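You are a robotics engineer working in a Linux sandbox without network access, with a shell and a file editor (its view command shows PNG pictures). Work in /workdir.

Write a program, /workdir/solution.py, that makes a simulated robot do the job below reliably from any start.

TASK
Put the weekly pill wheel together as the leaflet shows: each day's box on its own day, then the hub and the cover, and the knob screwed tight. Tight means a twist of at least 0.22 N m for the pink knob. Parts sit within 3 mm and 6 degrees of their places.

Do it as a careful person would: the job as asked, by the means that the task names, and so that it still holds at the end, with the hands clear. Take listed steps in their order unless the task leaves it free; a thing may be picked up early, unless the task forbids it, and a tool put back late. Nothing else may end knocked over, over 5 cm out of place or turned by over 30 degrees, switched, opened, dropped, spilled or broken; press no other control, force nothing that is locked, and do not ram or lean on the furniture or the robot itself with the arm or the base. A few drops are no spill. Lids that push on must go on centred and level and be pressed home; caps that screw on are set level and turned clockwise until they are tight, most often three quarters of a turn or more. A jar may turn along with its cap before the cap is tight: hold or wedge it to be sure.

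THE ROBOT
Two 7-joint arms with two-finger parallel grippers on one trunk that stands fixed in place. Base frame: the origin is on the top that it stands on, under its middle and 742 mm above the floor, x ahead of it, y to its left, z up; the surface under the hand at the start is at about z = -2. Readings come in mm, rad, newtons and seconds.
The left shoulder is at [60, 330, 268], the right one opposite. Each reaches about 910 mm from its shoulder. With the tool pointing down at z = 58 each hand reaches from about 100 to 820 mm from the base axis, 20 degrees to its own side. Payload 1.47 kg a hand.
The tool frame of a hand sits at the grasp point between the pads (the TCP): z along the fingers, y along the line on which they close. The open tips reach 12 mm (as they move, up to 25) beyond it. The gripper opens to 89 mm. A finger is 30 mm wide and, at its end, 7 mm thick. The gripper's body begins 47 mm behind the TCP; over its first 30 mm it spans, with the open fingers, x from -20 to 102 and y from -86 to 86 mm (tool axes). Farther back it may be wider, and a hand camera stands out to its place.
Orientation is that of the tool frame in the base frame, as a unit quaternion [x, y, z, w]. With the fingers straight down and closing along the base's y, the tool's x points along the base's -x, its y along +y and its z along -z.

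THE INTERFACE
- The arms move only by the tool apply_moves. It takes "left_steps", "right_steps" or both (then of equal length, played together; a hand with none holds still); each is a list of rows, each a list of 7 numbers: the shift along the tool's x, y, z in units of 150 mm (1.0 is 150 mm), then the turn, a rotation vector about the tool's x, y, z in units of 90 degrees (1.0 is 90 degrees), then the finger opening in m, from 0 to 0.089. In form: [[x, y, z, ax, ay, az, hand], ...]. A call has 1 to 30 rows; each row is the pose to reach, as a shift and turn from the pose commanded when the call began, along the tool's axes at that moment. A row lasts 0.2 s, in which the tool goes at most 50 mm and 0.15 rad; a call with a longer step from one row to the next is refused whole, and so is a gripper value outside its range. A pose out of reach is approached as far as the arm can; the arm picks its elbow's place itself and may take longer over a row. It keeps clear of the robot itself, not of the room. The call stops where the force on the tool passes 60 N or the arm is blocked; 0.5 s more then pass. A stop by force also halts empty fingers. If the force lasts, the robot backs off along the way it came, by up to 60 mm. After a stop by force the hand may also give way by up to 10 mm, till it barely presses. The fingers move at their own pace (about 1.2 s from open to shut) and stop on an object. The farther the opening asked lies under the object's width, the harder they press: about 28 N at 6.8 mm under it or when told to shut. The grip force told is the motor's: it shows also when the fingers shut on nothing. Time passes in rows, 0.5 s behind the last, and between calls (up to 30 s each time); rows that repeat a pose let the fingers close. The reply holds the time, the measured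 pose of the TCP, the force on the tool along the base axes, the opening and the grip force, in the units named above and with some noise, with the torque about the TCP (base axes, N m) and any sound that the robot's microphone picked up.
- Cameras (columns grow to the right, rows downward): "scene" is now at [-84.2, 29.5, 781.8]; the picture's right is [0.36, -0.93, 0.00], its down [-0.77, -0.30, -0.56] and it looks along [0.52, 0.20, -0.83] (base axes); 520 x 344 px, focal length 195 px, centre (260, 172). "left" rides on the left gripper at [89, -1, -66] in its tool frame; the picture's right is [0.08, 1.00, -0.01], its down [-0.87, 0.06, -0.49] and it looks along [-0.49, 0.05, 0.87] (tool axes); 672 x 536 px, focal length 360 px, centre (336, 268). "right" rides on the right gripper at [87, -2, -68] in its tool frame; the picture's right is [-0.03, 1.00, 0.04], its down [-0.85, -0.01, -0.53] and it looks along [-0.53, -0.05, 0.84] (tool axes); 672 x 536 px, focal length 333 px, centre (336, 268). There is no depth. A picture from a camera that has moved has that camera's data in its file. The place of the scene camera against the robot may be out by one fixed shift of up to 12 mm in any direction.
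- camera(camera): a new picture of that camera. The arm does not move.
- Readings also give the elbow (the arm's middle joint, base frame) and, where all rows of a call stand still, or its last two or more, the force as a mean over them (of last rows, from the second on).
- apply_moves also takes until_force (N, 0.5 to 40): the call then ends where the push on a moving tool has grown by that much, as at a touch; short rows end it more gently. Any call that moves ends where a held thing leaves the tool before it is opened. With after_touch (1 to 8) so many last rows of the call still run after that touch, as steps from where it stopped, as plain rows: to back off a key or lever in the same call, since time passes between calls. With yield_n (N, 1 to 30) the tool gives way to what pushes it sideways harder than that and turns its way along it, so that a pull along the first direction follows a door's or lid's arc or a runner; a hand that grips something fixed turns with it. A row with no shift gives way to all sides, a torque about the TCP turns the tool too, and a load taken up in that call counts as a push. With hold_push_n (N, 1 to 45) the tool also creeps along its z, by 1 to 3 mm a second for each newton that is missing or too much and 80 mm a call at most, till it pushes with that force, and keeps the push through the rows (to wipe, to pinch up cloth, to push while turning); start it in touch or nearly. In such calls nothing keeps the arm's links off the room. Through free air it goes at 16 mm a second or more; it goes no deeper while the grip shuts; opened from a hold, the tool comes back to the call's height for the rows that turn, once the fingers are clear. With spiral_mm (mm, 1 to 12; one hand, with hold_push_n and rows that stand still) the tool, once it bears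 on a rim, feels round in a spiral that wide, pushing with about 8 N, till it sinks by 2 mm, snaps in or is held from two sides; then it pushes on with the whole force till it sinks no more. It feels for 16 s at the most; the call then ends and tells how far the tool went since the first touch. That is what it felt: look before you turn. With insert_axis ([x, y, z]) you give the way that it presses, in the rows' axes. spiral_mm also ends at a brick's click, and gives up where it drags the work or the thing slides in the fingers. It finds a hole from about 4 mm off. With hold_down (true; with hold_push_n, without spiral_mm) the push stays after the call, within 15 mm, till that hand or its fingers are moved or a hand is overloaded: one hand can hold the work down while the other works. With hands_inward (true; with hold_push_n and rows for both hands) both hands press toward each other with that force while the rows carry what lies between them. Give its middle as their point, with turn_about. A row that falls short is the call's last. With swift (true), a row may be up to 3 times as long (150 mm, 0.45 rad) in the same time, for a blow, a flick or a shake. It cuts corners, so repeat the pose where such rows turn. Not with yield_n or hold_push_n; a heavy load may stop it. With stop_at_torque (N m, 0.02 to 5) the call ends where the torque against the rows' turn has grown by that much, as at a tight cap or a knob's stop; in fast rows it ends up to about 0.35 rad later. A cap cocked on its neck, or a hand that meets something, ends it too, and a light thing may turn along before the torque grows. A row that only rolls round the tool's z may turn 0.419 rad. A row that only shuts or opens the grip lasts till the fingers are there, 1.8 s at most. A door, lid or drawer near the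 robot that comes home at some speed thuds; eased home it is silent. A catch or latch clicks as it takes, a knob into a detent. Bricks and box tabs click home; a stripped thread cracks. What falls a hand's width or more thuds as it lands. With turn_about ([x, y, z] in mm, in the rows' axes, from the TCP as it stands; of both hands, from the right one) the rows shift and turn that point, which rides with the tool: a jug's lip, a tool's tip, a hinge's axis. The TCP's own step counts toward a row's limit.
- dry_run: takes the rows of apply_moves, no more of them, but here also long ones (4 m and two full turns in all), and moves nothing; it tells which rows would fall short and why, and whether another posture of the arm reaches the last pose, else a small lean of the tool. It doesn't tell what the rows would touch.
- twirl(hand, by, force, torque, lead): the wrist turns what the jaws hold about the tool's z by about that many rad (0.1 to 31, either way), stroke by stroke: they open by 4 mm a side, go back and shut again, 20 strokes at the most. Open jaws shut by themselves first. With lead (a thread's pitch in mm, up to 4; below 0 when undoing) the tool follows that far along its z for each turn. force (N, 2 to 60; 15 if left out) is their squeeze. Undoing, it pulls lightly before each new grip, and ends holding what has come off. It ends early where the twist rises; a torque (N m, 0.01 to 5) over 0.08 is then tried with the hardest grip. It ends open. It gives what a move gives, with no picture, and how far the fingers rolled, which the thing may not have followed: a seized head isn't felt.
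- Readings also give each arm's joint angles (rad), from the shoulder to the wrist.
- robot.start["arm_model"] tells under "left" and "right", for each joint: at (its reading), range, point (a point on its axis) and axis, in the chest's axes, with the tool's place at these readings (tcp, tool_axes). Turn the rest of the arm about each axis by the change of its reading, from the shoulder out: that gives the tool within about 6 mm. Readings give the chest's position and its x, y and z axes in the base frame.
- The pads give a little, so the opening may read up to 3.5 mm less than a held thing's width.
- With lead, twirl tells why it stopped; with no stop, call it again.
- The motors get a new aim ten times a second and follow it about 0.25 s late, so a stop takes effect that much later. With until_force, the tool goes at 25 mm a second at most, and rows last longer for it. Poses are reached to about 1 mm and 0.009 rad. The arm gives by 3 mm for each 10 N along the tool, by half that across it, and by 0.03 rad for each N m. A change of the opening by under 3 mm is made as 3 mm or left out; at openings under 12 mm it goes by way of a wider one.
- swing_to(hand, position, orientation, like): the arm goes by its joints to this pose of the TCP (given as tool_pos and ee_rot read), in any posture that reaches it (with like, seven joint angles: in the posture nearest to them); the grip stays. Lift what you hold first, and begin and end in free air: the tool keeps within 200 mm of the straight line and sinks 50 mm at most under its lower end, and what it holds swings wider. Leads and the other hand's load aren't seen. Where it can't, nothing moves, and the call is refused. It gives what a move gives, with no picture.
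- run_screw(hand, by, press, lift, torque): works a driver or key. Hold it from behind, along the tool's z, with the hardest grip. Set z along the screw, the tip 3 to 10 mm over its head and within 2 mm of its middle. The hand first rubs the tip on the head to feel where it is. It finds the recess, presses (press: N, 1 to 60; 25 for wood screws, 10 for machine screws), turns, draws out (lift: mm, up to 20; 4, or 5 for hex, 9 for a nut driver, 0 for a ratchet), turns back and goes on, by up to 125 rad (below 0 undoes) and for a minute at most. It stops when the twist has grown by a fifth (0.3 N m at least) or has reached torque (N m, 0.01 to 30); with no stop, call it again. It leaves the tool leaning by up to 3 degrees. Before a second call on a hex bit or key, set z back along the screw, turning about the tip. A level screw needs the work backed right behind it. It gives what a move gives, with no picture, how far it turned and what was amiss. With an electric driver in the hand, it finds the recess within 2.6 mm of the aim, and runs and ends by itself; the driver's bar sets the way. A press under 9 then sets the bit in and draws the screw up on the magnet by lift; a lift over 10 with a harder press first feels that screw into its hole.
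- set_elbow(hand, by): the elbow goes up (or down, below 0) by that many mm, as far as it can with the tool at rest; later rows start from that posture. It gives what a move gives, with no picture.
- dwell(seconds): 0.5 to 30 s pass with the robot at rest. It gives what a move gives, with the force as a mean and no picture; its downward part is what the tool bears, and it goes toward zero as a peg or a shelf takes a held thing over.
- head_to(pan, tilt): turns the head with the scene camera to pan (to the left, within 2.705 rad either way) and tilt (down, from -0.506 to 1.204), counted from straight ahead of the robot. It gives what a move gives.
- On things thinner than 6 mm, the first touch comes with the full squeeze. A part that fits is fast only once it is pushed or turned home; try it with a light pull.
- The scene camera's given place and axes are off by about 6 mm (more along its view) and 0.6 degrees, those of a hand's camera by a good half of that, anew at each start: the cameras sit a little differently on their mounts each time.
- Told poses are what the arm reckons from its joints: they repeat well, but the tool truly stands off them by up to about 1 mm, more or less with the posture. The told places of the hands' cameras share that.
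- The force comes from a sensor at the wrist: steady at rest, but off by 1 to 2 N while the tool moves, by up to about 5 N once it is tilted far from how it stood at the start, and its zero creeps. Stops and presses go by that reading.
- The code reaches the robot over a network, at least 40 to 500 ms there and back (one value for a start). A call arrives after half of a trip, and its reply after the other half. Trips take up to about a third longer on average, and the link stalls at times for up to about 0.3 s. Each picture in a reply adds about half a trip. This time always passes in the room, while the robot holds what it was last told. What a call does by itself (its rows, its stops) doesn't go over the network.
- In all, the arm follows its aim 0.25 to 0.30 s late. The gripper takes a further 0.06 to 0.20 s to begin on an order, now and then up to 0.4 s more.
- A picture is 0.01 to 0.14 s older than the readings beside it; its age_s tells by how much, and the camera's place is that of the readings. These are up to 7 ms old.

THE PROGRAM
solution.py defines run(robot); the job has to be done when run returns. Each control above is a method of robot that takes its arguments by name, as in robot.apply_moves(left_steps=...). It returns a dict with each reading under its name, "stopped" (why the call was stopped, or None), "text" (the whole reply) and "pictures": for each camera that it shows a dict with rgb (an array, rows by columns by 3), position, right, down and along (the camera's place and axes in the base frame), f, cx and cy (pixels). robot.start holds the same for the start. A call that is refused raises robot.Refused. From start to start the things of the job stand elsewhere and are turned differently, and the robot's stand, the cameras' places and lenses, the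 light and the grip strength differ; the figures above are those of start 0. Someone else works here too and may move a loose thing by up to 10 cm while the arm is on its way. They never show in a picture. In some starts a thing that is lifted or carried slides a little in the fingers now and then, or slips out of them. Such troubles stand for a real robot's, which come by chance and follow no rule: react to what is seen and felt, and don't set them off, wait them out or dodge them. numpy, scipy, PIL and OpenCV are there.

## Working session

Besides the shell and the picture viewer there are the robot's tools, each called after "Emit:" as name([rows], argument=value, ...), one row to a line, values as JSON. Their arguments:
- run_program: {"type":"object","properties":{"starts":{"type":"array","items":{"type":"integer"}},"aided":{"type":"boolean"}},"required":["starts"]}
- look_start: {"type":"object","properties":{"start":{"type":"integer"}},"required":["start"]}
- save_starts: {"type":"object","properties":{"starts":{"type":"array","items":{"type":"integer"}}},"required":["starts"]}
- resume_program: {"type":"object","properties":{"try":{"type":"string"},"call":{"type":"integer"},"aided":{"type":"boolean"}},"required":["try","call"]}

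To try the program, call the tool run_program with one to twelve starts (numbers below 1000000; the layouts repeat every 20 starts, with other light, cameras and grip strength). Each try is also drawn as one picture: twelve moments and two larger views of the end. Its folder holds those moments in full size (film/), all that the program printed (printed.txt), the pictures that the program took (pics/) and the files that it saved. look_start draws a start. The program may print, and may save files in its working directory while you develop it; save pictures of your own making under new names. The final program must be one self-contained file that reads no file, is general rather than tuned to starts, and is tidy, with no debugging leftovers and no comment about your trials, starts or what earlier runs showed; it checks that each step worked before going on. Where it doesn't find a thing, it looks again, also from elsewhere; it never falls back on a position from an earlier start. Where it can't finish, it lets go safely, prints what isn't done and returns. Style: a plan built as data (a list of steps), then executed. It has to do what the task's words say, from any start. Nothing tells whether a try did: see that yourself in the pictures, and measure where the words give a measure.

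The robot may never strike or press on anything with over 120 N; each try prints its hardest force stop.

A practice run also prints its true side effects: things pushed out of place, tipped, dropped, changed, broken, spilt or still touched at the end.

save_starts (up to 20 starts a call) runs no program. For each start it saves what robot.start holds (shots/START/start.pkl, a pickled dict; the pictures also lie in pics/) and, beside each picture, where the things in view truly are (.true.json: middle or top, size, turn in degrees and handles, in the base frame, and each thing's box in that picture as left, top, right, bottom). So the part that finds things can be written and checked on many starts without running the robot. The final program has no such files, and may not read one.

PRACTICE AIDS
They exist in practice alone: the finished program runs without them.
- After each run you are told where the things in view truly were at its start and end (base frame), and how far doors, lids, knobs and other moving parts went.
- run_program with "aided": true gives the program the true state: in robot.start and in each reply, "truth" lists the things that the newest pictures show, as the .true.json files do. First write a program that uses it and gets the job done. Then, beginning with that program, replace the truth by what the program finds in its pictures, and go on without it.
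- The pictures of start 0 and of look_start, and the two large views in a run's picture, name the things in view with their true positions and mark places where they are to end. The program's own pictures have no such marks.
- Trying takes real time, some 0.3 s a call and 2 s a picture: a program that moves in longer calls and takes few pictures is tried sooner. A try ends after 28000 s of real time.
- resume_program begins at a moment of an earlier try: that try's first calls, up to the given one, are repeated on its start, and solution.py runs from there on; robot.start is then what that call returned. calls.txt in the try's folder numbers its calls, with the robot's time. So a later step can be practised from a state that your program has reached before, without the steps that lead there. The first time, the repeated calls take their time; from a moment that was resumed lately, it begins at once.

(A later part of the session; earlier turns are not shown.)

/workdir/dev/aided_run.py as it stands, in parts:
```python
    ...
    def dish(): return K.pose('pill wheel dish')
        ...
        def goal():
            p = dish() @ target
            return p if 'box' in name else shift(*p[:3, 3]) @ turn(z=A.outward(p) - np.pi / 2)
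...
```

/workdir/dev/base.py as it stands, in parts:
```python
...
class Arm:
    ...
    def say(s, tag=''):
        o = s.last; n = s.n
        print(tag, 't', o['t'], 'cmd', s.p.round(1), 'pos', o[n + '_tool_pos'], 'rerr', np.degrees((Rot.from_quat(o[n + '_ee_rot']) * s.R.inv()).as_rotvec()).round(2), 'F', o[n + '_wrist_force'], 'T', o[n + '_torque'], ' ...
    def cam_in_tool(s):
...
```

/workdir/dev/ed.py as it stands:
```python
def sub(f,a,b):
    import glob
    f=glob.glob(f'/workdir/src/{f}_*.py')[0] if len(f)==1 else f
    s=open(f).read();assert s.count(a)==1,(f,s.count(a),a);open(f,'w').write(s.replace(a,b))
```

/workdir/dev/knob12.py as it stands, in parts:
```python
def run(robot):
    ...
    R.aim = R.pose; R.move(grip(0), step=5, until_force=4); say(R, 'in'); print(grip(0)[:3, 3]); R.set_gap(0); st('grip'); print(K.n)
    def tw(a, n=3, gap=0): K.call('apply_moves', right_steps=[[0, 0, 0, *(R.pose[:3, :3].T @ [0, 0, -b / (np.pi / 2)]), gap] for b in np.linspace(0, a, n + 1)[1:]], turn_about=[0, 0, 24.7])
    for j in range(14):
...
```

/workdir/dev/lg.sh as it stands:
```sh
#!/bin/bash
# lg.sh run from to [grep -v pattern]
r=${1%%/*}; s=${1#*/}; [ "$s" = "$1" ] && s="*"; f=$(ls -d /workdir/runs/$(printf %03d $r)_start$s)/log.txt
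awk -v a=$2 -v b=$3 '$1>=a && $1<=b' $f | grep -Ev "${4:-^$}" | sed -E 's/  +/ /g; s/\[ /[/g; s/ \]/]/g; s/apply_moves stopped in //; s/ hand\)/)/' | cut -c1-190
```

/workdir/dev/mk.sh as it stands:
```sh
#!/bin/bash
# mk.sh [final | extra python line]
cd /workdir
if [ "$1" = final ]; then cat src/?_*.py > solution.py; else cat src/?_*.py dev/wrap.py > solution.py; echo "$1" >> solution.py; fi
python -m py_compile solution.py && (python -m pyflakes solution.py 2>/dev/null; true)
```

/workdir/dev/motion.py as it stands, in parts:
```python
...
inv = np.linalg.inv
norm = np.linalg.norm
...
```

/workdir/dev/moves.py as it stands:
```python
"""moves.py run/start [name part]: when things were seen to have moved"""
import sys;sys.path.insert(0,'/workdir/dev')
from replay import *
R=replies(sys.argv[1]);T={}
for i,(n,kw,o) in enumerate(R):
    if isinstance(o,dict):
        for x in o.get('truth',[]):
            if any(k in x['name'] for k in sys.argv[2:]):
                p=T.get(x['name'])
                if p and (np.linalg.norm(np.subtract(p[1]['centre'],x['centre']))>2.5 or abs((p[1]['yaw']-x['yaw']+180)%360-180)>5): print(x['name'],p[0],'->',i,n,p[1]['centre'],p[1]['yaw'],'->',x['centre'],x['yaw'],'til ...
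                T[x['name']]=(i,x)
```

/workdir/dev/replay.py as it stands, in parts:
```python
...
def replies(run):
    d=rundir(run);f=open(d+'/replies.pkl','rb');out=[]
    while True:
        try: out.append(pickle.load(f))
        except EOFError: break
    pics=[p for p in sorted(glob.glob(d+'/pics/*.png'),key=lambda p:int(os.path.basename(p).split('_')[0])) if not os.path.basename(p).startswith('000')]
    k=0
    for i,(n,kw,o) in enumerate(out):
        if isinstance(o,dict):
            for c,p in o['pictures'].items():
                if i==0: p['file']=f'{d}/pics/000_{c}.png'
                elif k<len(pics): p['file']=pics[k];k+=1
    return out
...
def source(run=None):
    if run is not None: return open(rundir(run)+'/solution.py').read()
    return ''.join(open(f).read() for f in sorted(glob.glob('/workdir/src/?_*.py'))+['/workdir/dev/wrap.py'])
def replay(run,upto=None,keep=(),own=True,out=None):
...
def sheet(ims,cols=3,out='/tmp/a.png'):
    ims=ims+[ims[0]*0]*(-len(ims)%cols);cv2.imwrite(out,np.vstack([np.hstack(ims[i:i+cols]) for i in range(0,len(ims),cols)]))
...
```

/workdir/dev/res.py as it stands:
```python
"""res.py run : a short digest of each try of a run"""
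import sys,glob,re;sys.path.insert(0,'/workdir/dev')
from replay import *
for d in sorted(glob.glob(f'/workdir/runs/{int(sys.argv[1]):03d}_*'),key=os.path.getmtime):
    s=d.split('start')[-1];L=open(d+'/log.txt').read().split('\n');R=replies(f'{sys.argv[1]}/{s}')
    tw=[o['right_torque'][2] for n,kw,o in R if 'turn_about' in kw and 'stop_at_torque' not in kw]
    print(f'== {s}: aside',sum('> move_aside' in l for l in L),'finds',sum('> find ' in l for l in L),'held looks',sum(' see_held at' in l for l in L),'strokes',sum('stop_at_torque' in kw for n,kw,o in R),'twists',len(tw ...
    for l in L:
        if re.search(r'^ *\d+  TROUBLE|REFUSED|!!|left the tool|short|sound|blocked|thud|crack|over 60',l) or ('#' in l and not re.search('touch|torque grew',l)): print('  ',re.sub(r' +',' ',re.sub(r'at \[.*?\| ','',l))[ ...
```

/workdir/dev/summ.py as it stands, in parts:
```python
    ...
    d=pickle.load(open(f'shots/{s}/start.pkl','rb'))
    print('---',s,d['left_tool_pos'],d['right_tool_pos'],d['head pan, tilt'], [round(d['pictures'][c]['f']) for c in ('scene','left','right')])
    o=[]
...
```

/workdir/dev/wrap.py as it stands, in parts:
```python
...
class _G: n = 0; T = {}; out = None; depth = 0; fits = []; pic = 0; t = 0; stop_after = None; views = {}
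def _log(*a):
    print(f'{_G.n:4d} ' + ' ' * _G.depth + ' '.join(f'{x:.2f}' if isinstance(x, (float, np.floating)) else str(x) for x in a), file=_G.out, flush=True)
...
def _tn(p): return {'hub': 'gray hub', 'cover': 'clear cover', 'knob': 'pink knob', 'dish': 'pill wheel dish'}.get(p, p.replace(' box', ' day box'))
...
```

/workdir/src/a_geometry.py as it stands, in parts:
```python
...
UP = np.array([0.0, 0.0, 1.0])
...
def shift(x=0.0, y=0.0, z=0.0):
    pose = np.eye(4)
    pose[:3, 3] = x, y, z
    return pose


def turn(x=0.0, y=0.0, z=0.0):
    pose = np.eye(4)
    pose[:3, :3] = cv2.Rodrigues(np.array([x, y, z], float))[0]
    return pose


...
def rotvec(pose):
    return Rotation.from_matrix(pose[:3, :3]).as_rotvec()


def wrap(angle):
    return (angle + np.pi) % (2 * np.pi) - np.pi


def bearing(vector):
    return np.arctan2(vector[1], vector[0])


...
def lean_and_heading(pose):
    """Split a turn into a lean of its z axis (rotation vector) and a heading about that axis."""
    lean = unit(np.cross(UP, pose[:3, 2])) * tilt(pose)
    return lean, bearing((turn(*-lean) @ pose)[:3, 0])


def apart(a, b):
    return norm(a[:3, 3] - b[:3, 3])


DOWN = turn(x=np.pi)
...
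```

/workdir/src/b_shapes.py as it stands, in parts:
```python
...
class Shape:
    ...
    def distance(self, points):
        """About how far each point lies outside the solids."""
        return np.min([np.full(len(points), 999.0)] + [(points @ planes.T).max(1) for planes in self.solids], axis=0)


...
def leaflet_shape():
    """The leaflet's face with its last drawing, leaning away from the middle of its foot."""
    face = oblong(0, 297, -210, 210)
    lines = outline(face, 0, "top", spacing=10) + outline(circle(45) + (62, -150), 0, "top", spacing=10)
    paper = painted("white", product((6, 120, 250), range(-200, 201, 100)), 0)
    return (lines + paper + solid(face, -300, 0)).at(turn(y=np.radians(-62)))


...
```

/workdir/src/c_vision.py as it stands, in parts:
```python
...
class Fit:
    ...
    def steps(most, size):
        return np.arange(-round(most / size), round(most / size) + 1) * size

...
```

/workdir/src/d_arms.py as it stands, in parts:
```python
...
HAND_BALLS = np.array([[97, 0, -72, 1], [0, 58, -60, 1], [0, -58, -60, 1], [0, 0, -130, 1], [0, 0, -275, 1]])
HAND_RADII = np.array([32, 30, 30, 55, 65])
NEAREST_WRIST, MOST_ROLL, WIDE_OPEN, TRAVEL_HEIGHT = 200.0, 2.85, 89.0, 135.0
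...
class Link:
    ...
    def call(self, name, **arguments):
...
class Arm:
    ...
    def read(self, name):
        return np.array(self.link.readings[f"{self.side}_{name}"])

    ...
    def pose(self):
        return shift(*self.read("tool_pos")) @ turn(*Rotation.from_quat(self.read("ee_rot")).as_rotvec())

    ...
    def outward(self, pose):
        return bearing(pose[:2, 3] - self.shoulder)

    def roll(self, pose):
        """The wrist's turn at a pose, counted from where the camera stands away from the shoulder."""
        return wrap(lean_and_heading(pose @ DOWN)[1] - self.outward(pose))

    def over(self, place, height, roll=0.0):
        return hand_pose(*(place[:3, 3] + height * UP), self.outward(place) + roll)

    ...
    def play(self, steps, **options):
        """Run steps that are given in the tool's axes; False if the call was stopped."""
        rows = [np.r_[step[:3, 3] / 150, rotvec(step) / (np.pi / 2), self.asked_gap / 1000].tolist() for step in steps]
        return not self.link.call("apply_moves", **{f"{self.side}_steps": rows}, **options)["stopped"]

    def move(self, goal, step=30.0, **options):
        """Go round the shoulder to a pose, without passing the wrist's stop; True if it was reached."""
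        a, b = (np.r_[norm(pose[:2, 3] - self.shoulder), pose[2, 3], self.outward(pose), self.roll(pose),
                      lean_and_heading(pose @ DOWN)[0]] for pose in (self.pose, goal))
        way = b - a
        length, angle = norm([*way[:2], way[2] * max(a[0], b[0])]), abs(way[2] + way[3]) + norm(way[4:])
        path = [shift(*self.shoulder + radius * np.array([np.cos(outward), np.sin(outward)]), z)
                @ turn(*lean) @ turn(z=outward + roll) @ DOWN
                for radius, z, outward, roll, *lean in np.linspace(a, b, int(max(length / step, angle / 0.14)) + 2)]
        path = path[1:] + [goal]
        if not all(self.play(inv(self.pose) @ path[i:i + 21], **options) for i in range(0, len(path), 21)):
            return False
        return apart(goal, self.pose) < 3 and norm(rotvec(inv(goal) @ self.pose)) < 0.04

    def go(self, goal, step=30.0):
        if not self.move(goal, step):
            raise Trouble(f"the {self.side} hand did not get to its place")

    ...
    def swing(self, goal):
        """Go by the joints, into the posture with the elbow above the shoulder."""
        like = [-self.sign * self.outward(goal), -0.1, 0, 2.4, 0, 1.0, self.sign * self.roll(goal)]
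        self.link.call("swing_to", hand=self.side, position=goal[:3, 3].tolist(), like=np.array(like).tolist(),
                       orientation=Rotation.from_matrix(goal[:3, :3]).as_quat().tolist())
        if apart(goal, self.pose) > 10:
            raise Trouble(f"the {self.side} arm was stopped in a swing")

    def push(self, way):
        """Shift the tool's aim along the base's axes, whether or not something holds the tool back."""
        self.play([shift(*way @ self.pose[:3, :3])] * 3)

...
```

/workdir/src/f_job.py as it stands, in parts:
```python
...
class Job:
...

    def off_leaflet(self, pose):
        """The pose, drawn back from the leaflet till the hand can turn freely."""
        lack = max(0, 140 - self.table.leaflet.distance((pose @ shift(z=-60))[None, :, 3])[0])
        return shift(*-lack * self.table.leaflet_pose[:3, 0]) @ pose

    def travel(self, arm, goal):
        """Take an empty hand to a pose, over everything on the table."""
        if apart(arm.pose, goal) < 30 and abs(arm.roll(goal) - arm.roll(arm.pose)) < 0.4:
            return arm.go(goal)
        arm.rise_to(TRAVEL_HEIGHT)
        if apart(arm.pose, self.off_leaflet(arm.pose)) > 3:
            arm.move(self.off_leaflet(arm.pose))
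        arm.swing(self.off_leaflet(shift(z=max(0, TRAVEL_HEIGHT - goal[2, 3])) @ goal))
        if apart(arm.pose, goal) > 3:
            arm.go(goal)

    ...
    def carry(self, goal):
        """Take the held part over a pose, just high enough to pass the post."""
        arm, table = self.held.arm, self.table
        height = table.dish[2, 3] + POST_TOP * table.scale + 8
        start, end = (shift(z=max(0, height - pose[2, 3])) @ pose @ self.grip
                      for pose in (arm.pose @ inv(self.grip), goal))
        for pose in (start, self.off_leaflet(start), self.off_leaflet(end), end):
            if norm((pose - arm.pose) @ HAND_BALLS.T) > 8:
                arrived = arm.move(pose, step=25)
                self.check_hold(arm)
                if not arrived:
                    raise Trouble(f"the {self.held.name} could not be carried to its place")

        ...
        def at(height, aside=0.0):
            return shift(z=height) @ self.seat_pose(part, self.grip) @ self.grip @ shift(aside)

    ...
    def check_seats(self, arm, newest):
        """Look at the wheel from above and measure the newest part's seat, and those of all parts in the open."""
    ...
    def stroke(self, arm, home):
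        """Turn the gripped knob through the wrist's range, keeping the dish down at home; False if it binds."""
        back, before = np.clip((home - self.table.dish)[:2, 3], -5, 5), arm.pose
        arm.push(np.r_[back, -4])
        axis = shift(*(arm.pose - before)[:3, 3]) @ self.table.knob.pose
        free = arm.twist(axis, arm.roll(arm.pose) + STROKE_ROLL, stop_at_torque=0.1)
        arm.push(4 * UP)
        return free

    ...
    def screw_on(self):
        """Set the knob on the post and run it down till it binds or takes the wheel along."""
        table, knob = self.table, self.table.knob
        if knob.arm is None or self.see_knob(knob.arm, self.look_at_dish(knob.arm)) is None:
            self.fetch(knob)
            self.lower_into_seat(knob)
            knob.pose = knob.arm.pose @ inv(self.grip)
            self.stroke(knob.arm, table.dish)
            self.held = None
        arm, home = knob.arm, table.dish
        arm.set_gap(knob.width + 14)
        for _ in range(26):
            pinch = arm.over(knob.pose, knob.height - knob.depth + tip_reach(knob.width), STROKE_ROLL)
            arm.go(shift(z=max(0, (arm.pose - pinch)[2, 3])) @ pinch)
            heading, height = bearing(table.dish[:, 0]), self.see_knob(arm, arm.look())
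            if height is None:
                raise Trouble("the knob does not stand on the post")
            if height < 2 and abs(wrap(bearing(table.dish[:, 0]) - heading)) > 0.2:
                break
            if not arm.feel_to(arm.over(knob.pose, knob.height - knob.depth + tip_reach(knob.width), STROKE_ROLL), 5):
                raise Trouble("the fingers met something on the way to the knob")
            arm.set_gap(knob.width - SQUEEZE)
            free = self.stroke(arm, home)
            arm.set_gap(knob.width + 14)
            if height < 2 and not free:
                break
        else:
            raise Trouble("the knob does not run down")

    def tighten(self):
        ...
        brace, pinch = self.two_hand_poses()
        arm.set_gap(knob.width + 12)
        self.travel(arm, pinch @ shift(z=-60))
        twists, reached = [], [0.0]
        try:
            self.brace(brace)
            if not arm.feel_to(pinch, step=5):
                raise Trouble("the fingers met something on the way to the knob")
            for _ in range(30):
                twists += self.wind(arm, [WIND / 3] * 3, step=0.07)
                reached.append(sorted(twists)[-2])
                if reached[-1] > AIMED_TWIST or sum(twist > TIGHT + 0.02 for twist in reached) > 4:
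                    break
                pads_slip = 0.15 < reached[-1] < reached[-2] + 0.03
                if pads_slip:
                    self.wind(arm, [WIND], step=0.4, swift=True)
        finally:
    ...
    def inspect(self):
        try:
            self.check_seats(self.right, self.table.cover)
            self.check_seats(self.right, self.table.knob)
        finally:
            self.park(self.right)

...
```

```bash
cd /workdir && python - <<'E'
exec(open('dev/ed.py').read())
s=open('src/d_arms.py').read()
a=s.index('    def move(self, goal');b=s.index('    def go(self')
s=s[:a]+'''    def path(self, start, goal, step=30.0):
        """Poses that lead round the shoulder to a goal, without passing the wrist's stop."""
        a, b = (np.r_[norm(pose[:2, 3] - self.shoulder), pose[2, 3], self.outward(pose), self.roll(pose),
                      lean_and_heading(pose @ DOWN)[0]] for pose in (start, goal))
        way = b - a
        length, angle = norm([*way[:2], way[2] * max(a[0], b[0])]), abs(way[2] + way[3]) + norm(way[4:])
        return [shift(*self.shoulder + radius * np.array([np.cos(outward), np.sin(outward)]), z)
                @ turn(*lean) @ turn(z=outward + roll) @ DOWN
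                for radius, z, outward, roll, *lean in np.linspace(a, b, int(max(length / step, angle / 0.14)) + 2)[1:]]

    def move(self, goal, step=30.0, **options):
        """Go to a pose; True if it was reached."""
        path = self.path(self.pose, goal, step) + [goal]
        if not all(self.play(inv(self.pose) @ path[i:i + 21], **options) for i in range(0, len(path), 21)):
            return False
        return apart(goal, self.pose) < 3 and norm(rotvec(inv(goal) @ self.pose)) < 0.04

'''+s[b:]
open('src/d_arms.py','w').write(s)
E
cat > /tmp/t.py <<'E'
import glob
exec(''.join(open(f).read() for f in sorted(glob.glob('/workdir/src/[a-d]_*.py'))))
rng=np.random.default_rng(0);arm=Arm(None,'left');L=leaflet_shape();out=[]
for k in range(600):
    lp=shift(rng.uniform(535,600),rng.uniform(-100,140))@turn(z=rng.uniform(-.17,.17))@shift(-96.5);leaf=L.at(lp)
    lack=lambda p:max(0,140-leaf.distance((p@shift(z=-60))[None,:,3])[0])
    off=lambda p:shift(*-lack(p)*lp[:3,0])@p
    def off2(p):
        while lack(p)>0: p=shift(*-5*lp[:3,0])@p
        return p
    m=lambda p:(leaf.distance(HAND_BALLS@p.T)-HAND_RADII).min()
    a=arm.over(shift(rng.uniform(300,470),rng.uniform(200,470)),100,rng.uniform(-2.7,2.7));b=arm.over(shift(rng.uniform(300,440),rng.uniform(-130,150)),100,rng.uniform(-2.7,2.7))
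    if min(m(a),m(b))<20: continue
    def worst(P): return min(m(p) for x,y in zip(P,P[1:]) for p in arm.path(x,y))
    r=[worst([off(a),off(b)])]
    for f in (off,off2): r.append(worst([f(a),f(max(arm.path(f(a),f(b)),key=lack)),f(b)]))
    P=arm.path(a,b,20);r.append(worst([off(p) for p in [a]+P]));r.append(worst([off(p) for p in [a]+P[::-7][::-1]]))
    out.append(r)
print(len(out),np.percentile(out,[0,1,5,20],axis=0).round())
E
python /tmp/t.py
```

```text
517 [[-89.  -7.   4. -12. -16.]
 [-59.   4.  12.  -1.  -4.]
 [-32.  13.  20.  16.  10.]
 [ -0.  27.  30.  26.  23.]]
```

```bash
cd /workdir && python - <<'E'
exec(open('dev/ed.py').read())
s=open('src/f_job.py').read()
a=s.index('    def off_leaflet(self');b=s.index('    def travel(self')
s=s[:a]+'''    def leaflet_room(self, pose):
        """How much farther from the leaflet a hand is than it needs to turn freely."""
        return self.table.leaflet.distance((pose @ shift(z=-60))[None, :, 3])[0] - 150

    def off_leaflet(self, pose):
        while self.leaflet_room(pose) < 0:
            pose = shift(*-10 * self.table.leaflet_pose[:3, 0]) @ pose
        return pose

    def detour(self, arm, start, end):
        """The poses by which a hand gets from one pose to another without nearing the leaflet."""
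        first, last = self.off_leaflet(start), self.off_leaflet(end)
        nearest = min(arm.path(first, last), key=self.leaflet_room)
        return [first, self.off_leaflet(nearest), last] if self.leaflet_room(nearest) < -5 else [first, last]

'''+s[b:]
open('src/f_job.py','w').write(s)
sub('f','''        if apart(arm.pose, self.off_leaflet(arm.pose)) > 3:
            arm.move(self.off_leaflet(arm.pose))
        arm.swing(self.off_leaflet(shift(z=max(0, TRAVEL_HEIGHT - goal[2, 3])) @ goal))
''','''        first, *rest = self.detour(arm, arm.pose, shift(z=max(0, TRAVEL_HEIGHT - goal[2, 3])) @ goal)
        if apart(arm.pose, first) > 3:
            arm.move(first)
        for pose in rest:
            arm.swing(pose)
''')
sub('f','(start, self.off_leaflet(start), self.off_leaflet(end), end)','(start, *self.detour(arm, start, end), end)')
sub('f','''        arm.push(4 * UP)
        return free''','''        if free:
            arm.push(4 * UP)
        return free''')
import sys;sys.path.insert(0,'dev')
from replay import *
R=replies('47/105')
for c in range(255,262):
    n,kw,o=R[c];print(c,n[:5],len(kw.get('right_steps',[])),o.get('right_tool_pos'),o.get('right_joint angles'),o['stopped'])
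E
dev/lg.sh 47/105 243 272 'track_dish|spot ' | cut -c1-170; for r in 44/16 44/13 44/8 44/1 44/2 44/3 47/105 47/109 47/110 47/111 47/112 47/114 47/115 47/117 47/118 47/119; do echo -n "$r: "; dev/lg.sh $r 0 900 | grep -E 'see_knob [-0-9]|the torque grew' | sed -E 's/.*see_knob ([^ ]*).*/\1/; s/.*row ([0-9]*).*/x\1/' | tr '\n' ' '; echo; done
```

```text
255 apply 2 [338.6, -351.6, 68.1] [-0.07, -0.333, -0.01, 2.906, -0.005, 0.567, -0.073] None
256 apply 10 [339.0, -352.8, 42.8] [-0.07, -0.222, -0.012, 2.918, -0.005, 0.445, -0.077] None
257 apply 1 [339.0, -352.8, 42.9] [-0.07, -0.222, -0.012, 2.918, -0.005, 0.445, -0.077] None
258 apply 4 [339.0, -352.5, 108.2] [-0.072, -0.471, -0.01, 2.862, -0.007, 0.749, -0.073] None
259 apply 21 [317.3, 28.9, 105.7] [0.471, 0.101, 0.478, 2.32, -0.068, 0.733, 0.047] None
260 apply 21 [339.2, -352.7, 108.9] [-0.07, -0.475, -0.009, 2.864, -0.017, 0.749, -0.059] None
261 apply 14 [338.1, -353.0, 47.9] [-0.063, -0.248, -0.023, 2.918, -0.01, 0.473, -0.082] None
 244 check_seats at [312.1 27.1 -3.] tilt 0.0/0 err [-0.9 0.1 0.] 0.1 yaw -111.0 | pur!![1.02 3.16 0.06] tea[0.92 -0.07 0.] at [347.8 -9.6 2.] tilt 0.0/0 err [-1.2 -0.6 -
 246 check_seats at [312.3 27. -3.] tilt 0.0/0 err [-0.7 0. -0.] 0.2 yaw -111.0 | tea[0.98 -0.99 0.03] at [348.6 -9.8 1.] tilt 1.9/0 err [-0.9 -0.8 -1.] 0.6 scores 95/100
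 246 > install hub t=394.1
 246 > find hub t=394.1
 257 pick hub lean 0.00 True roll 0.08 gap -0.17 room 79.93
 259 TROUBLE install the hub could not be carried to its place
 259 > recover t=418.5
 259 > set_down t=418.5
 262 # row 7 (right): touch 
 265 > find_dish right t=432.9
 268 > install hub t=437.9
44/16: 6.34 5.59 4.89 3.84 2.96 2.38 1.66 0.50 -0.29 x7 -0.38 
44/13: 4.33 3.56 2.88 1.91 0.79 0.01 x18 -0.14 
44/8: 6.29 5.32 4.54 3.87 2.97 2.13 1.01 0.20 -0.74 x10 -1.24 -0.99 
44/1: 6.36 5.38 4.59 3.68 2.83 1.76 1.01 0.06 x10 -0.02 
44/2: 5.01 3.86 3.13 2.20 1.23 0.11 x4 -0.87 
44/3: 4.56 3.67 2.82 2.38 1.43 0.46 -0.56 x17 -0.64 
47/105: 5.81 5.00 3.91 2.72 1.93 1.17 0.25 -0.88 x3 -0.37 
47/109: 6.81 5.73 4.97 4.11 3.50 2.57 0.70 0.48 0.03 x18 -0.64 
47/110: 5.46 4.35 3.56 2.74 1.71 0.66 -0.44 x8 -0.68 
47/111: 5.30 4.32 3.19 2.33 1.53 0.69 -0.47 x12 -0.65 
47/112: 6.40 5.61 4.66 3.72 2.80 2.18 1.35 0.45 -0.60 -0.83 x4 -0.93 
47/114: 6.25 5.33 4.73 3.67 2.81 1.69 0.87 0.14 x4 0.37 
47/115: 5.54 4.62 3.44 2.46 1.67 0.77 -0.18 x7 -0.36 
47/117: 7.01 5.69 4.82 4.12 3.26 2.40 1.21 0.34 -0.40 x9 -0.84 
47/118: 4.65 3.55 2.75 1.92 1.58 
47/119: 6.21 5.28 4.17 3.17 2.37 1.76 0.79 -0.30 x4 -0.37 
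```

```bash
cd /workdir && python - <<'E'
exec(open('dev/ed.py').read())
sub('d','apart(goal, self.pose) < 3 and norm(rotvec(inv(goal) @ self.pose)) < 0.04','apart(goal, self.pose) < 8 and norm(rotvec(inv(goal) @ self.pose)) < 0.08')
sub('f','''            if height < 2 and abs(wrap(bearing(table.dish[:, 0]) - heading)) > 0.2:''','''            if height < 0 or height < 1.3 and abs(wrap(bearing(table.dish[:, 0]) - heading)) > 0.2:''')
sub('f','if height < 2 and not free:','if height < 1.3 and not free:')
sub('f','for _ in range(30):','for _ in range(40):')
sub('f','''            self.check_seats(self.right, self.table.cover)
''','')
E
dev/lg.sh 42/4 50 100 'track_dish' | cut -c1-170; python dev/moves.py 42/4 'green day'; dev/lg.sh 47/112 78 100 'track_dish' | cut -c1-150
```

```text
 50 spot green box True at [492.5 344.2 -4.6] tilt 0.0/0 err [0.5 0.2 0.4] -0.5 scores 89/100 45/100
 54 pick green box lean 0.00 True roll -0.04 gap -0.06 room 22.30
 57 # row 15 (left): the held thing left the tool 
 57 TROUBLE install the green box slipped out of the fingers
 57 > recover t=123.9
 58 > find_dish left t=125.2
 61 > install green box t=129.9
 61 > find green box t=129.9
 63 spot green box False none (true ([317.0, 76.0, 22.0], 17)) scores 54/99 52/100 48/100 40/94
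 63 spot green box False none (true ([317.0, 76.0, 22.0], 17)) scores 53/100 52/100 47/100 44/99
 63 spot green box False none (true ([317.0, 76.0, 22.0], 17)) scores 51/100 50/98 36/100
 65 spot green box False none (true ([317.0, 76.0, 22.0], 17)) scores 47/100 42/100 40/100
 65 spot green box False none (true ([317.0, 76.0, 22.0], 17)) scores 51/92 45/100 39/100 41/95
 65 spot green box False none (true ([317.0, 76.0, 22.0], 17)) scores 42/100 37/100 42/89 43/78
 67 spot green box True at [314.3 78.3 2.4] tilt 9.0/17 err [-1.6 0.4 2.4] 1.5 scores 83/100 58/100 44/100 43/97
 70 spot green box True at [315.7 79.1 7.3] tilt 14.0/17 err [-0.4 -0.3 7.3] 0.4 scores 79/100 45/100 43/100
 74 pick green box lean 0.00 True roll 0.88 gap 0.34 room 58.31
 77 see_held at [320.9 72.5 68.8] tilt 4.9/3 err [0.7 1.3 0.8] -0.1 in tool [-2.3 -0.4 43.5] misfit [2.34 66.81 0.09] sc 0.65 scores 93/100 65/100
 80 see_held at [318.8 68.7 16.6] tilt 0.3/6 err [-0.1 0.7 2.6] -0.1 in tool [-2.2 -0.3 43.6] misfit [0.83 14.9 0.01] sc 0.72 scores 93/100 72/100
 84 see_held at [319.4 68.7 2.] tilt 0.5/6 err [0.3 0.8 3.] 0.2 in tool [-2.1 -0.1 43.7] misfit [0.86 0.15 0.01] sc 0.71 scores 91/100 71/100 69/100
 90 check_seats at [265. 74.4 -3.8] tilt 0.0/0 err [-0. 0.4 1.2] -0.8 yaw -122.0 | gre[1.1 -1.82 0.02] at [319.7 68.7 -0.2] tilt 0.8/0 err [0.8 0.5 -1.2] -0.7 scores 94/1
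 90 > install yellow box t=179.9
 93 spot yellow box True at [296.7 251.8 -0.6] tilt 0.0/0 err [0.7 -0.2 -0.6] -1.0 scores 93/91 79/91 47/80
 97 pick yellow box lean 0.00 True roll 1.51 gap -0.06 room 50.70
 100 see_held at [304.8 113. 69.4] tilt 0.2/0 err [-0.1 -0.1 0.4] -0.7 in tool [4. -0.1 42.6] misfit [1.47 67.85 0.] sc 0.88 scores 88/100
green day box 40 -> 41 apply_moves [235.0, 357.0, 14.0] 172.0 -> [234.0, 356.0, 83.0] 172.0 tilt 0
green day box 41 -> 42 apply_moves [234.0, 356.0, 83.0] 172.0 -> [465.0, 347.0, 83.0] -180.0 tilt 0
green day box 42 -> 43 apply_moves [465.0, 347.0, 83.0] -180.0 -> [492.0, 343.0, 83.0] -180.0 tilt 0
green day box 43 -> 44 apply_moves [492.0, 343.0, 83.0] -180.0 -> [492.0, 343.0, 19.0] -180.0 tilt 0
green day box 44 -> 45 apply_moves [492.0, 343.0, 19.0] -180.0 -> [492.0, 344.0, 10.0] -180.0 tilt 0
green day box 54 -> 55 apply_moves [492.0, 344.0, 10.0] 180.0 -> [492.0, 344.0, 83.0] 180.0 tilt 0
green day box 55 -> 56 apply_moves [492.0, 344.0, 83.0] 180.0 -> [462.0, 347.0, 83.0] 180.0 tilt 0
green day box 56 -> 57 apply_moves [462.0, 347.0, 83.0] 180.0 -> [317.0, 76.0, 22.0] -175.0 tilt 17
green day box 74 -> 75 apply_moves [317.0, 76.0, 22.0] -175.0 -> [317.0, 76.0, 83.0] -175.0 tilt 17
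green day box 75 -> 76 apply_moves [317.0, 76.0, 83.0] -175.0 -> [320.0, 70.0, 84.0] 83.0 tilt 3
green day box 78 -> 79 apply_moves [320.0, 68.0, 84.0] 83.0 -> [319.0, 68.0, 32.0] 83.0 tilt 6
green day box 81 -> 82 apply_moves [319.0, 69.0, 32.0] 83.0 -> [319.0, 68.0, 23.0] 83.0 tilt 6
green day box 82 -> 83 apply_moves [319.0, 68.0, 23.0] 83.0 -> [319.0, 68.0, 18.0] 83.0 tilt 6
green day box 84 -> 85 apply_moves [319.0, 68.0, 18.0] 83.0 -> [319.0, 68.0, 15.0] 84.0 tilt 0
green day box 392 -> 393 apply_moves [322.0, 71.0, 15.0] 85.0 -> [322.0, 71.0, 18.0] 85.0 tilt 0
green day box 393 -> 394 apply_moves [322.0, 71.0, 18.0] 85.0 -> [323.0, 72.0, 15.0] 85.0 tilt 0
green day box 432 -> 433 apply_moves [323.0, 72.0, 15.0] 85.0 -> [317.0, 76.0, 15.0] 85.0 tilt 0
 78 check_seats at [410.6 33.4 -2.1] tilt 0.0/0 err [0.6 -0.6 -0.1] -0.3 yaw -10.0 | yel[0.38 0. 0.02] at [366. 52.4 2.7] tilt 0.0/0 err [1. 0.4 -0.3]
 78 > install orange box t=182.1
 81 spot orange box True at [440.9 294.4 2.4] tilt 0.0/0 err [-0.1 -0.6 -0.6] -0.5 scores 93/100 90/100 39/89
 84 # row 7 (left): touch 
 84 TROUBLE pick the fingers met something on the way to the orange box
 84 TROUBLE install the fingers met something on the way to the orange box
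 84 > recover t=193.4
 85 > find_dish left t=195.4
 88 > install orange box t=202.0
 91 spot orange box False none (true ([450.0, 324.0, 15.0], 0)) scores 38/78 25/84 25/62 19/67
 91 > find orange box t=206.0
 94 spot orange box True at [451.4 322.5 5.1] tilt 0.0/0 err [1.4 -1.5 2.1] -0.8 scores 90/98 88/98 56/95 52/75
 97 spot orange box True at [449.6 323.4 2.3] tilt 0.0/0 err [-0.4 -0.6 -0.7] -1.2 scores 92/100 88/100 31/100
```

```bash
cd /workdir && cat > dev/inject.py <<'E'
def _inject(chance=1.0, only=None):
    carry, play, done, state = Job.carry, Arm.play, set(), {}
    def c2(s, goal):
        state.setdefault('rng', np.random.default_rng(int(s.table.scale * 1e6)))
        p = s.held
        if p.name not in done and (only is None or any(k in p.name for k in only)):
            done.add(p.name)
            if state['rng'].random() < chance:
                state['left'] = state['rng'].uniform(0.1, 1) * (60 + norm((goal - p.pose)[:2, 3])); state['name'] = p.name
        try: return carry(s, goal)
        finally: state.pop('left', None)
    def p2(s, steps, **o):
        if 'left' in state:
            d = np.cumsum(norm(np.diff(np.r_[[np.zeros(3)], [x[:3, 3] for x in steps]], axis=0), axis=1))
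            if d[-1] >= state['left']:
                k = int(np.argmax(d >= state.pop('left'))); steps = (list(steps) + [steps[-1]] * 3)[:k + 3]
                rows = [np.r_[x[:3, 3] / 150, rotvec(x) / (np.pi / 2), (s.asked_gap if i < k - 1 else s.gap + 3) / 1000].tolist() for i, x in enumerate(steps)]
                s.link.call('apply_moves', **{s.side + '_steps': rows}); play(s, [np.eye(4)])
                x = _G.T[_tn(state['name'])]; _log('# DROPPED', state['name'], x['centre'], x['tilt'], 'from dish', round(norm(np.subtract(x['centre'], _G.T[_tn('dish')]['centre'])[:2])))
                return False
            state['left'] -= d[-1]
        return play(s, steps, **o)
    Job.carry, Arm.play = c2, p2
E
dev/mk.sh "$(cat dev/inject.py)
_inject()"
```

```text
(no output)
```

Emit:
run_program(starts=[200,201,204,206], aided=true)

```text
start 200: the program ran to its end; ended at 807 s after 370 calls; force stops 0; side effects: none; picture: runs/048_start200/film.png
truly, at the start (base frame, mm): pill wheel dish middle [255.0, 46.0, 30.0], turned -91.0 degrees; red day box middle [330.0, 207.0, 17.0], turned 87.0 degrees; orange day box middle [310.0, 299.0, 17.0], turned -120.0 degrees; yellow day box middle [328.0, 398.0, 17.0], turned -176.0 degrees; green day box middle [400.0, 290.0, 17.0], turned 131.0 degrees; teal day box middle [402.0, 229.0, 17.0], turned 16.0 degrees; blue day box middle [249.0, 185.0, 17.0], turned -122.0 degrees; purple day box middle [248.0, 347.0, 17.0], turned -94.0 degrees; gray hub middle [264.0, -285.0, 17.0], turned 76.0 degrees; clear cover middle [356.0, -175.0, 14.0], turned 21.0 degrees; pink knob middle [352.0, -304.0, 13.0], turned 150.0 degrees; cover tray middle [344.0, -201.0, 3.0], turned -103.0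 degrees; pill wheel leaflet middle [571.0, 64.0, 131.0], turned -87.0 degrees; day box tray middle [320.0, 297.0, 4.0], turned -89.0 degrees
truly, at the end (base frame, mm): pill wheel dish middle [251.0, 44.0, 30.0], turned -90.0 degrees; red day box middle [327.0, 208.0, 17.0], turned 80.0 degrees; orange day box middle [310.0, 299.0, 17.0], turned -120.0 degrees; yellow day box middle [328.0, 398.0, 17.0], turned -176.0 degrees; green day box middle [392.0, 177.0, 27.0], turned 118.0 degrees; teal day box middle [403.0, 228.0, 17.0], turned 13.0 degrees; blue day box middle [249.0, 185.0, 17.0], turned -122.0 degrees; purple day box middle [248.0, 347.0, 17.0], turned -94.0 degrees; gray hub middle [264.0, -285.0, 17.0], turned 76.0 degrees; clear cover middle [356.0, -175.0, 14.0], turned 21.0 degrees; pink knob middle [352.0, -304.0, 13.0], turned 150.0 degrees; pill wheel leaflet middle [571.0, 64.0, 131.0], turned -87.0 degrees; cover tray middle [344.0, -201.0, 3.0], turned -103.0 degrees; day box tray middle [320.0, 297.0, 4.0], turned -89.0 degrees
install green box: the green box slipped out of the fingers
install green box: the fingers missed the green box
install green box: the green box is not to be seen
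install green box: the green box is not to be seen
install green box: the green box is not where it was seen
install green box: the green box is not where it was seen
not done: install green box, install yellow box, install orange box, install red box, install purple box, install blue box, install teal box, install hub, install cover, screw_on, tighten, inspect

start 201: the program ran to its end; ended at 744 s after 448 calls; force stops 0; side effects: none; picture: runs/048_start201/film.png
truly, at the start (base frame, mm): pill wheel dish middle [348.0, 60.0, 24.0], turned -76.0 degrees; red day box middle [303.0, 244.0, 11.0], turned -158.0 degrees; orange day box middle [311.0, 317.0, 11.0], turned -141.0 degrees; yellow day box middle [239.0, 323.0, 11.0], turned 78.0 degrees; green day box middle [295.0, 408.0, 11.0], turned 176.0 degrees; teal day box middle [368.0, 345.0, 11.0], turned -63.0 degrees; blue day box middle [369.0, 223.0, 11.0], turned -172.0 degrees; purple day box middle [238.0, 231.0, 11.0], turned -113.0 degrees; gray hub middle [262.0, -314.0, 12.0], turned 157.0 degrees; clear cover middle [297.0, -165.0, 8.0], turned 154.0 degrees; pink knob middle [338.0, -306.0, 8.0], turned 102.0 degrees; pill wheel leaflet middle [585.0, -8.0, 126.0], turned -84.0 degrees; day box tray middle [300.0, 317.0, -1.0], turned -91.0 degrees; cover tray middle [302.0, -196.0, -1.0], turned -83.0 degrees
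truly, at the end (base frame, mm): pill wheel dish middle [352.0, 56.0, 24.0], turned -76.0 degrees; red day box middle [302.0, 44.0, 12.0], turned -76.0 degrees; orange day box middle [312.0, 86.0, 12.0], turned -128.0 degrees; yellow day box middle [351.0, 108.0, 12.0], turned -180.0 degrees; green day box middle [393.0, 89.0, 12.0], turned -51.0 degrees; teal day box middle [369.0, 340.0, 11.0], turned -56.0 degrees; blue day box middle [369.0, 223.0, 11.0], turned -172.0 degrees; purple day box middle [322.0, 101.0, 46.0], turned -134.0 degrees; gray hub middle [262.0, -314.0, 12.0], turned 157.0 degrees; clear cover middle [297.0, -165.0, 8.0], turned 154.0 degrees; pink knob middle [338.0, -306.0, 8.0], turned 102.0 degrees; pill wheel leaflet middle [585.0, -8.0, 126.0], turned -84.0 degrees; cover tray middle [302.0, -196.0, -1.0], turned -83.0 degrees; day box tray middle [300.0, 317.0, -1.0], turned -91.0 degrees
install green box: the green box slipped out of the fingers
install yellow box: the yellow box slipped out of the fingers
install orange box: the orange box slipped out of the fingers
install red box: the red box slipped out of the fingers
install purple box: the purple box slipped out of the fingers
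install purple box: the fingers missed the purple box
install purple box: the purple box is not where it was seen
install purple box: the purple box is not where it was seen
install purple box: the purple box is not where it was seen
install purple box: the purple box is not where it was seen
not done: install purple box, install blue box, install teal box, install hub, install cover, screw_on, tighten, inspect

start 204: the program ran to its end; ended at 1105 s after 591 calls; force stops 0; side effects: none; picture: runs/048_start204/film.png
truly, at the start (base frame, mm): pill wheel dish middle [265.0, 75.0, 28.0], turned -122.0 degrees; red day box middle [301.0, 415.0, 14.0], turned 101.0 degrees; orange day box middle [305.0, 349.0, 14.0], turned -10.0 degrees; yellow day box middle [296.0, 252.0, 14.0], turned -112.0 degrees; green day box middle [235.0, 356.0, 14.0], turned 173.0 degrees; teal day box middle [218.0, 277.0, 14.0], turned 173.0 degrees; blue day box middle [361.0, 263.0, 14.0], turned 45.0 degrees; purple day box middle [393.0, 331.0, 14.0], turned -173.0 degrees; gray hub middle [192.0, -358.0, 15.0], turned 177.0 degrees; clear cover middle [253.0, -219.0, 12.0], turned -34.0 degrees; pink knob middle [306.0, -352.0, 11.0], turned 74.0 degrees; pill wheel leaflet middle [547.0, 18.0, 128.0], turned -96.0 degrees; day box tray middle [297.0, 342.0, 1.0], turned -100.0 degrees; cover tray middle [251.0, -261.0, 1.0], turned -93.0 degrees; blue pajama top middle [320.0, 586.0, 25.0], its own corners (two of the hem, then the upper outer ends) [[345.0, 593.0, 7.0], [323.0, 604.0, -3.0], [266.0, 677.0, -4.0], [340.0, 484.0, 11.0]], the middle of its top edge [267.0, 571.0, -3.0], 22% lying open
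truly, at the end (base frame, mm): pill wheel dish middle [265.0, 79.0, 28.0], turned -120.0 degrees; red day box middle [294.0, 280.0, 21.0], turned 81.0 degrees; orange day box middle [257.0, 133.0, 15.0], turned -171.0 degrees; yellow day box middle [302.0, 119.0, 15.0], turned 137.0 degrees; green day box middle [319.0, 75.0, 15.0], turned 86.0 degrees; teal day box middle [218.0, 277.0, 14.0], turned 173.0 degrees; blue day box middle [361.0, 263.0, 14.0], turned 45.0 degrees; purple day box middle [393.0, 331.0, 14.0], turned -173.0 degrees; gray hub middle [192.0, -358.0, 15.0], turned 177.0 degrees; clear cover middle [253.0, -219.0, 12.0], turned -34.0 degrees; pink knob middle [306.0, -352.0, 11.0], turned 74.0 degrees; pill wheel leaflet middle [547.0, 18.0, 128.0], turned -96.0 degrees; day box tray middle [297.0, 342.0, 1.0], turned -100.0 degrees; blue pajama top middle [320.0, 586.0, 25.0], its own corners (two of the hem, then the upper outer ends) [[345.0, 593.0, 7.0], [323.0, 604.0, -3.0], [266.0, 677.0, -4.0], [340.0, 484.0, 11.0]], the middle of its top edge [267.0, 571.0, -3.0], 22% lying open; cover tray middle [251.0, -261.0, 1.0], turned -93.0 degrees
install green box: the green box slipped out of the fingers
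install green box: the green box is not where it was seen
install green box: the green box is not where it was seen
install green box: the green box does not go into its seat
install yellow box: the yellow box slipped out of the fingers
install orange box: the orange box slipped out of the fingers
install red box: the red box slipped out of the fingers
install red box: the red box is not to be seen
install red box: the red box is not to be seen
install red box: the red box is not to be seen
install red box: the red box is not to be seen
install red box: the red box is not to be seen
not done: install red box, install purple box, install blue box, install teal box, install hub, install cover, screw_on, tighten, inspect

start 206: the program ran to its end; ended at 570 s after 317 calls; force stops 0; side effects: none; picture: runs/048_start206/film.png
truly, at the start (base frame, mm): pill wheel dish middle [261.0, -19.0, 25.0], turned -16.0 degrees; red day box middle [308.0, 155.0, 12.0], turned 74.0 degrees; orange day box middle [379.0, 226.0, 12.0], turned 35.0 degrees; yellow day box middle [232.0, 246.0, 12.0], turned 68.0 degrees; green day box middle [397.0, 127.0, 12.0], turned -119.0 degrees; teal day box middle [235.0, 131.0, 12.0], turned 160.0 degrees; blue day box middle [305.0, 219.0, 12.0], turned 23.0 degrees; purple day box middle [325.0, 318.0, 12.0], turned -135.0 degrees; gray hub middle [204.0, -383.0, 13.0], turned 30.0 degrees; clear cover middle [288.0, -254.0, 10.0], turned 41.0 degrees; pink knob middle [305.0, -368.0, 10.0], turned -62.0 degrees; pill wheel leaflet middle [541.0, -19.0, 127.0], turned -95.0 degrees; cover tray middle [281.0, -292.0, 0.0], turned -90.0 degrees; day box tray middle [311.0, 230.0, 0.0], turned -92.0 degrees
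truly, at the end (base frame, mm): pill wheel dish middle [261.0, -20.0, 25.0], turned -15.0 degrees; red day box middle [321.0, 135.0, 22.0], turned -53.0 degrees; orange day box middle [214.0, -41.0, 13.0], turned -66.0 degrees; yellow day box middle [216.0, 4.0, 13.0], turned -118.0 degrees; green day box middle [251.0, 32.0, 13.0], turned 11.0 degrees; teal day box middle [235.0, 132.0, 12.0], turned 160.0 degrees; blue day box middle [305.0, 219.0, 12.0], turned 23.0 degrees; purple day box middle [325.0, 318.0, 12.0], turned -135.0 degrees; gray hub middle [204.0, -383.0, 13.0], turned 30.0 degrees; clear cover middle [288.0, -254.0, 10.0], turned 41.0 degrees; pink knob middle [305.0, -368.0, 10.0], turned -62.0 degrees; pill wheel leaflet middle [541.0, -19.0, 127.0], turned -95.0 degrees; blue pajama top middle [311.0, 532.0, 24.0], its own corners (two of the hem, then the upper outer ends) [[337.0, 540.0, 7.0], [315.0, 551.0, -4.0], [256.0, 624.0, -4.0], [332.0, 431.0, 10.0]], the middle of its top edge [259.0, 517.0, -4.0], 22% lying open; day box tray middle [311.0, 230.0, 0.0], turned -92.0 degrees; cover tray middle [281.0, -292.0, 0.0], turned -90.0 degrees
install green box: the green box slipped out of the fingers
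install yellow box: the yellow box slipped out of the fingers
install orange box: the orange box slipped out of the fingers
install red box: the red box slipped out of the fingers
install red box: the red box is not to be seen
install red box: the red box is not to be seen
install red box: the red box is not to be seen
install red box: the red box is not to be seen
install red box: the red box is not to be seen
not done: install red box, install purple box, install blue box, install teal box, install hub, install cover, screw_on, tighten, inspect
```

```bash
cd /workdir && python dev/res.py 48 | grep -v 'slipped out' | cut -c1-130; python dev/clear.py 48
```

```text
== 206: aside 2 finds 13 held looks 9 strokes 0 twists 0 []
    40 # DROPPED green box [382.0, 131.0, 12.0] 180 from dish 193
    89 # DROPPED yellow box [227.0, 320.0, 12.0] 0 from dish 341
    146 # DROPPED orange box [317.0, 66.0, 16.0] 20 from dish 103
    201 check_seats gre!![ 3.24 -3.09 0.01] ora[ 0.25 -0.07 0. ] at [214. -41.5 -0.2] tilt 0.0/0 err [ 0. -0.5 -0.2] -0.3 scores 9
    213 # DROPPED red box [321.0, 135.0, 22.0] 90 from dish 166
    235 TROUBLE install the red box is not to be seen
    255 TROUBLE install the red box is not to be seen
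    275 TROUBLE install the red box is not to be seen
    295 TROUBLE install the red box is not to be seen
    315 TROUBLE install the red box is not to be seen
== 201: aside 2 finds 29 held looks 14 strokes 0 twists 0 []
    41 # DROPPED green box [316.0, 425.0, 15.0] 170 from dish 366
    87 # DROPPED yellow box [248.0, 325.0, 11.0] 0 from dish 284
    144 # DROPPED orange box [317.0, 300.0, 11.0] 0 from dish 243
    182 # DROPPED red box [309.0, 237.0, 11.0] 0 from dish 182
    221 # DROPPED purple box [322.0, 98.0, 46.0] 90 from dish 47
    248 TROUBLE install the fingers missed the purple box
    291 TROUBLE install the purple box is not where it was seen
    345 TROUBLE install the purple box is not where it was seen
    391 TROUBLE install the purple box is not where it was seen
    445 TROUBLE install the purple box is not where it was seen
== 200: aside 0 finds 22 held looks 0 strokes 0 twists 0 []
    42 # DROPPED green box [392.0, 177.0, 27.0] 47 from dish 189
    74 TROUBLE install the fingers missed the green box
    154 TROUBLE install the green box is not to be seen
    207 TROUBLE install the green box is not to be seen
    276 TROUBLE install the green box is not where it was seen
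    366 TROUBLE install the green box is not where it was seen
== 204: aside 1 finds 33 held looks 22 strokes 0 twists 0 []
    44 # DROPPED green box [413.0, 347.0, 43.0] 0 from dish 310
    94 TROUBLE install the green box is not where it was seen
    142 TROUBLE install the green box is not where it was seen
    205 TROUBLE install the green box does not go into its seat
    249 # DROPPED yellow box [313.0, 188.0, 16.0] 16 from dish 120
    288 # DROPPED orange box [302.0, 193.0, 16.0] 21 from dish 120
    327 # DROPPED red box [294.0, 280.0, 21.0] 90 from dish 203
    381 TROUBLE install the red box is not to be seen
    449 TROUBLE install the red box is not to be seen
    533 TROUBLE install the red box is not to be seen
    553 TROUBLE install the red box is not to be seen
    589 TROUBLE install the red box is not to be seen
200 [(26, 37, 'apl'), (27, 38, 'apl'), (37, 36, 'apl'), (38, 39, 'apl')] lowest swing (134, 32)
201 [(36, 57, 'apl'), (57, 69, 'apl'), (57, 71, 'apl'), (59, 63, 'apl')] lowest swing (134, 74)
204 [(32, 207, 'apl'), (33, 47, 'swl'), (33, 169, 'apl'), (38, 43, 'apl')] lowest swing (134, 17)
206 [(16, 52, 'apl'), (16, 53, 'apl'), (25, 36, 'apl'), (25, 37, 'apl')] lowest swing (134, 77)
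```

```bash
cd /workdir && cat > dev/slides.py <<'E'
import sys;sys.path.insert(0,'/workdir/dev')
from replay import *
from scipy.spatial.transform import Rotation as Ro
for r in sys.argv[1:]:
  for d in sorted(glob.glob(f'/workdir/runs/{int(r):03d}_*')):
    s=d.split('start')[-1];R=replies(f'{r}/{s}');prev={};ev=[];st={};t0={}
    for i,(n,kw,o) in enumerate(R):
        if not isinstance(o,dict): continue
        st.update(o)
        if 'left the tool' in (o.get('stopped') or '') and st['left_finger_gap']+st['right_finger_gap']<160 and i<len(R)-30: ev.append(f'OUT@{i}')
        for side in('left','right'):
            if st[side+'_gripper_force']<15: prev.pop(side,None);t0[side]=st['t'];continue
            for x in o.get('truth',[]):
                if x['name'].split()[-1] in('box','hub','cover','knob'):
                    p=Ro.from_quat(st[side+'_ee_rot']).inv().apply(np.subtract(x['centre'],st[side+'_tool_pos']))
                    if side not in prev and np.linalg.norm(p-[0,0,27])<14: prev[side]=(x['name'],p,x['tilt'])
                    elif side in prev and prev[side][0]==x['name']:
                        dp=p-prev[side][1]
                        if np.linalg.norm(dp)>2.2 and ('knob' not in x['name'] or x['centre'][2]>68): ev.append(f"{x['name'][:3]}@{i}({st['t']-t0[side]:.0f}s){dp.round().astype(int).tolist()}")
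                        prev[side]=(x['name'],p,x['tilt'])
    print(r,s,*ev,end=' | ')
E
python dev/slides.py 39 40 41 42 44 47
```

```text
39 0 cle@336(7s)[0, 1, 4] | 39 36 | 40 0 tea@193(3s)[3, 1, 1] tea@197(12s)[2, 0, 0] | 40 36 | 41 13 | 41 16 | 41 19 | 41 4 | 41 6 | 41 7 | 42 13 | 42 16 gre@60(8s)[4, 0, 1] cle@389(8s)[2, -1, -1] cle@390(12s)[-2, -1, -1] | 42 4 OUT@57 blu@213(3s)[2, 0, 0] | 42 6 | 44 1 | 44 13 | 44 16 | 44 2 | 44 3 | 44 8 | 47 105 | 47 109 | 47 110 | 47 111 | 47 112 | 47 114 | 47 115 | 47 117 blu@196(11s)[-3, -1, 1] tea@215(8s)[4, 1, 1] | 47 118 | 47 119 | 
```

```bash
cd /workdir && cat > dev/crop.py <<'E'
"""crop.py run/start:call:name ... : crops round a thing in the next pictures from that call on"""
import sys;sys.path.insert(0,'/workdir/dev')
from replay import *
ims=[];N=4
for a in sys.argv[1:]:
    run,c,name=a.split(':');R=replies(run);k=0
    for i in range(int(c),len(R)):
        o=R[i][2]
        if not isinstance(o,dict) or not o['pictures']: continue
        x=[x for x in o['truth'] if name in x['name']];p=list(o['pictures'].values())[0]
        if not x: continue
        d=np.subtract(x[0]['centre'],p['position']);z=d@p['along'];u,v=d@p['right']/z*p['f']+p['cx'],d@p['down']/z*p['f']+p['cy'];s=220/(110*p['f']/z)
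        im=cv2.warpAffine(cv2.imread(p['file']),np.array([[s,0,110-u*s],[0,s,110-v*s]]),(220,220),flags=cv2.INTER_CUBIC);cv2.putText(im,f'{i} {z:.0f}',(3,14),0,.45,(255,0,255),1);ims.append(im);k+=1
        if k==N: break
    ims+=[ims[0]*0]*(N-k)
sheet(ims,N)
E
python dev/crop.py 48/206:40:green\ d 48/206:213:red\ d 48/201:221:purple\ d 48/200:42:green\ d
```

```text
(no output)
```

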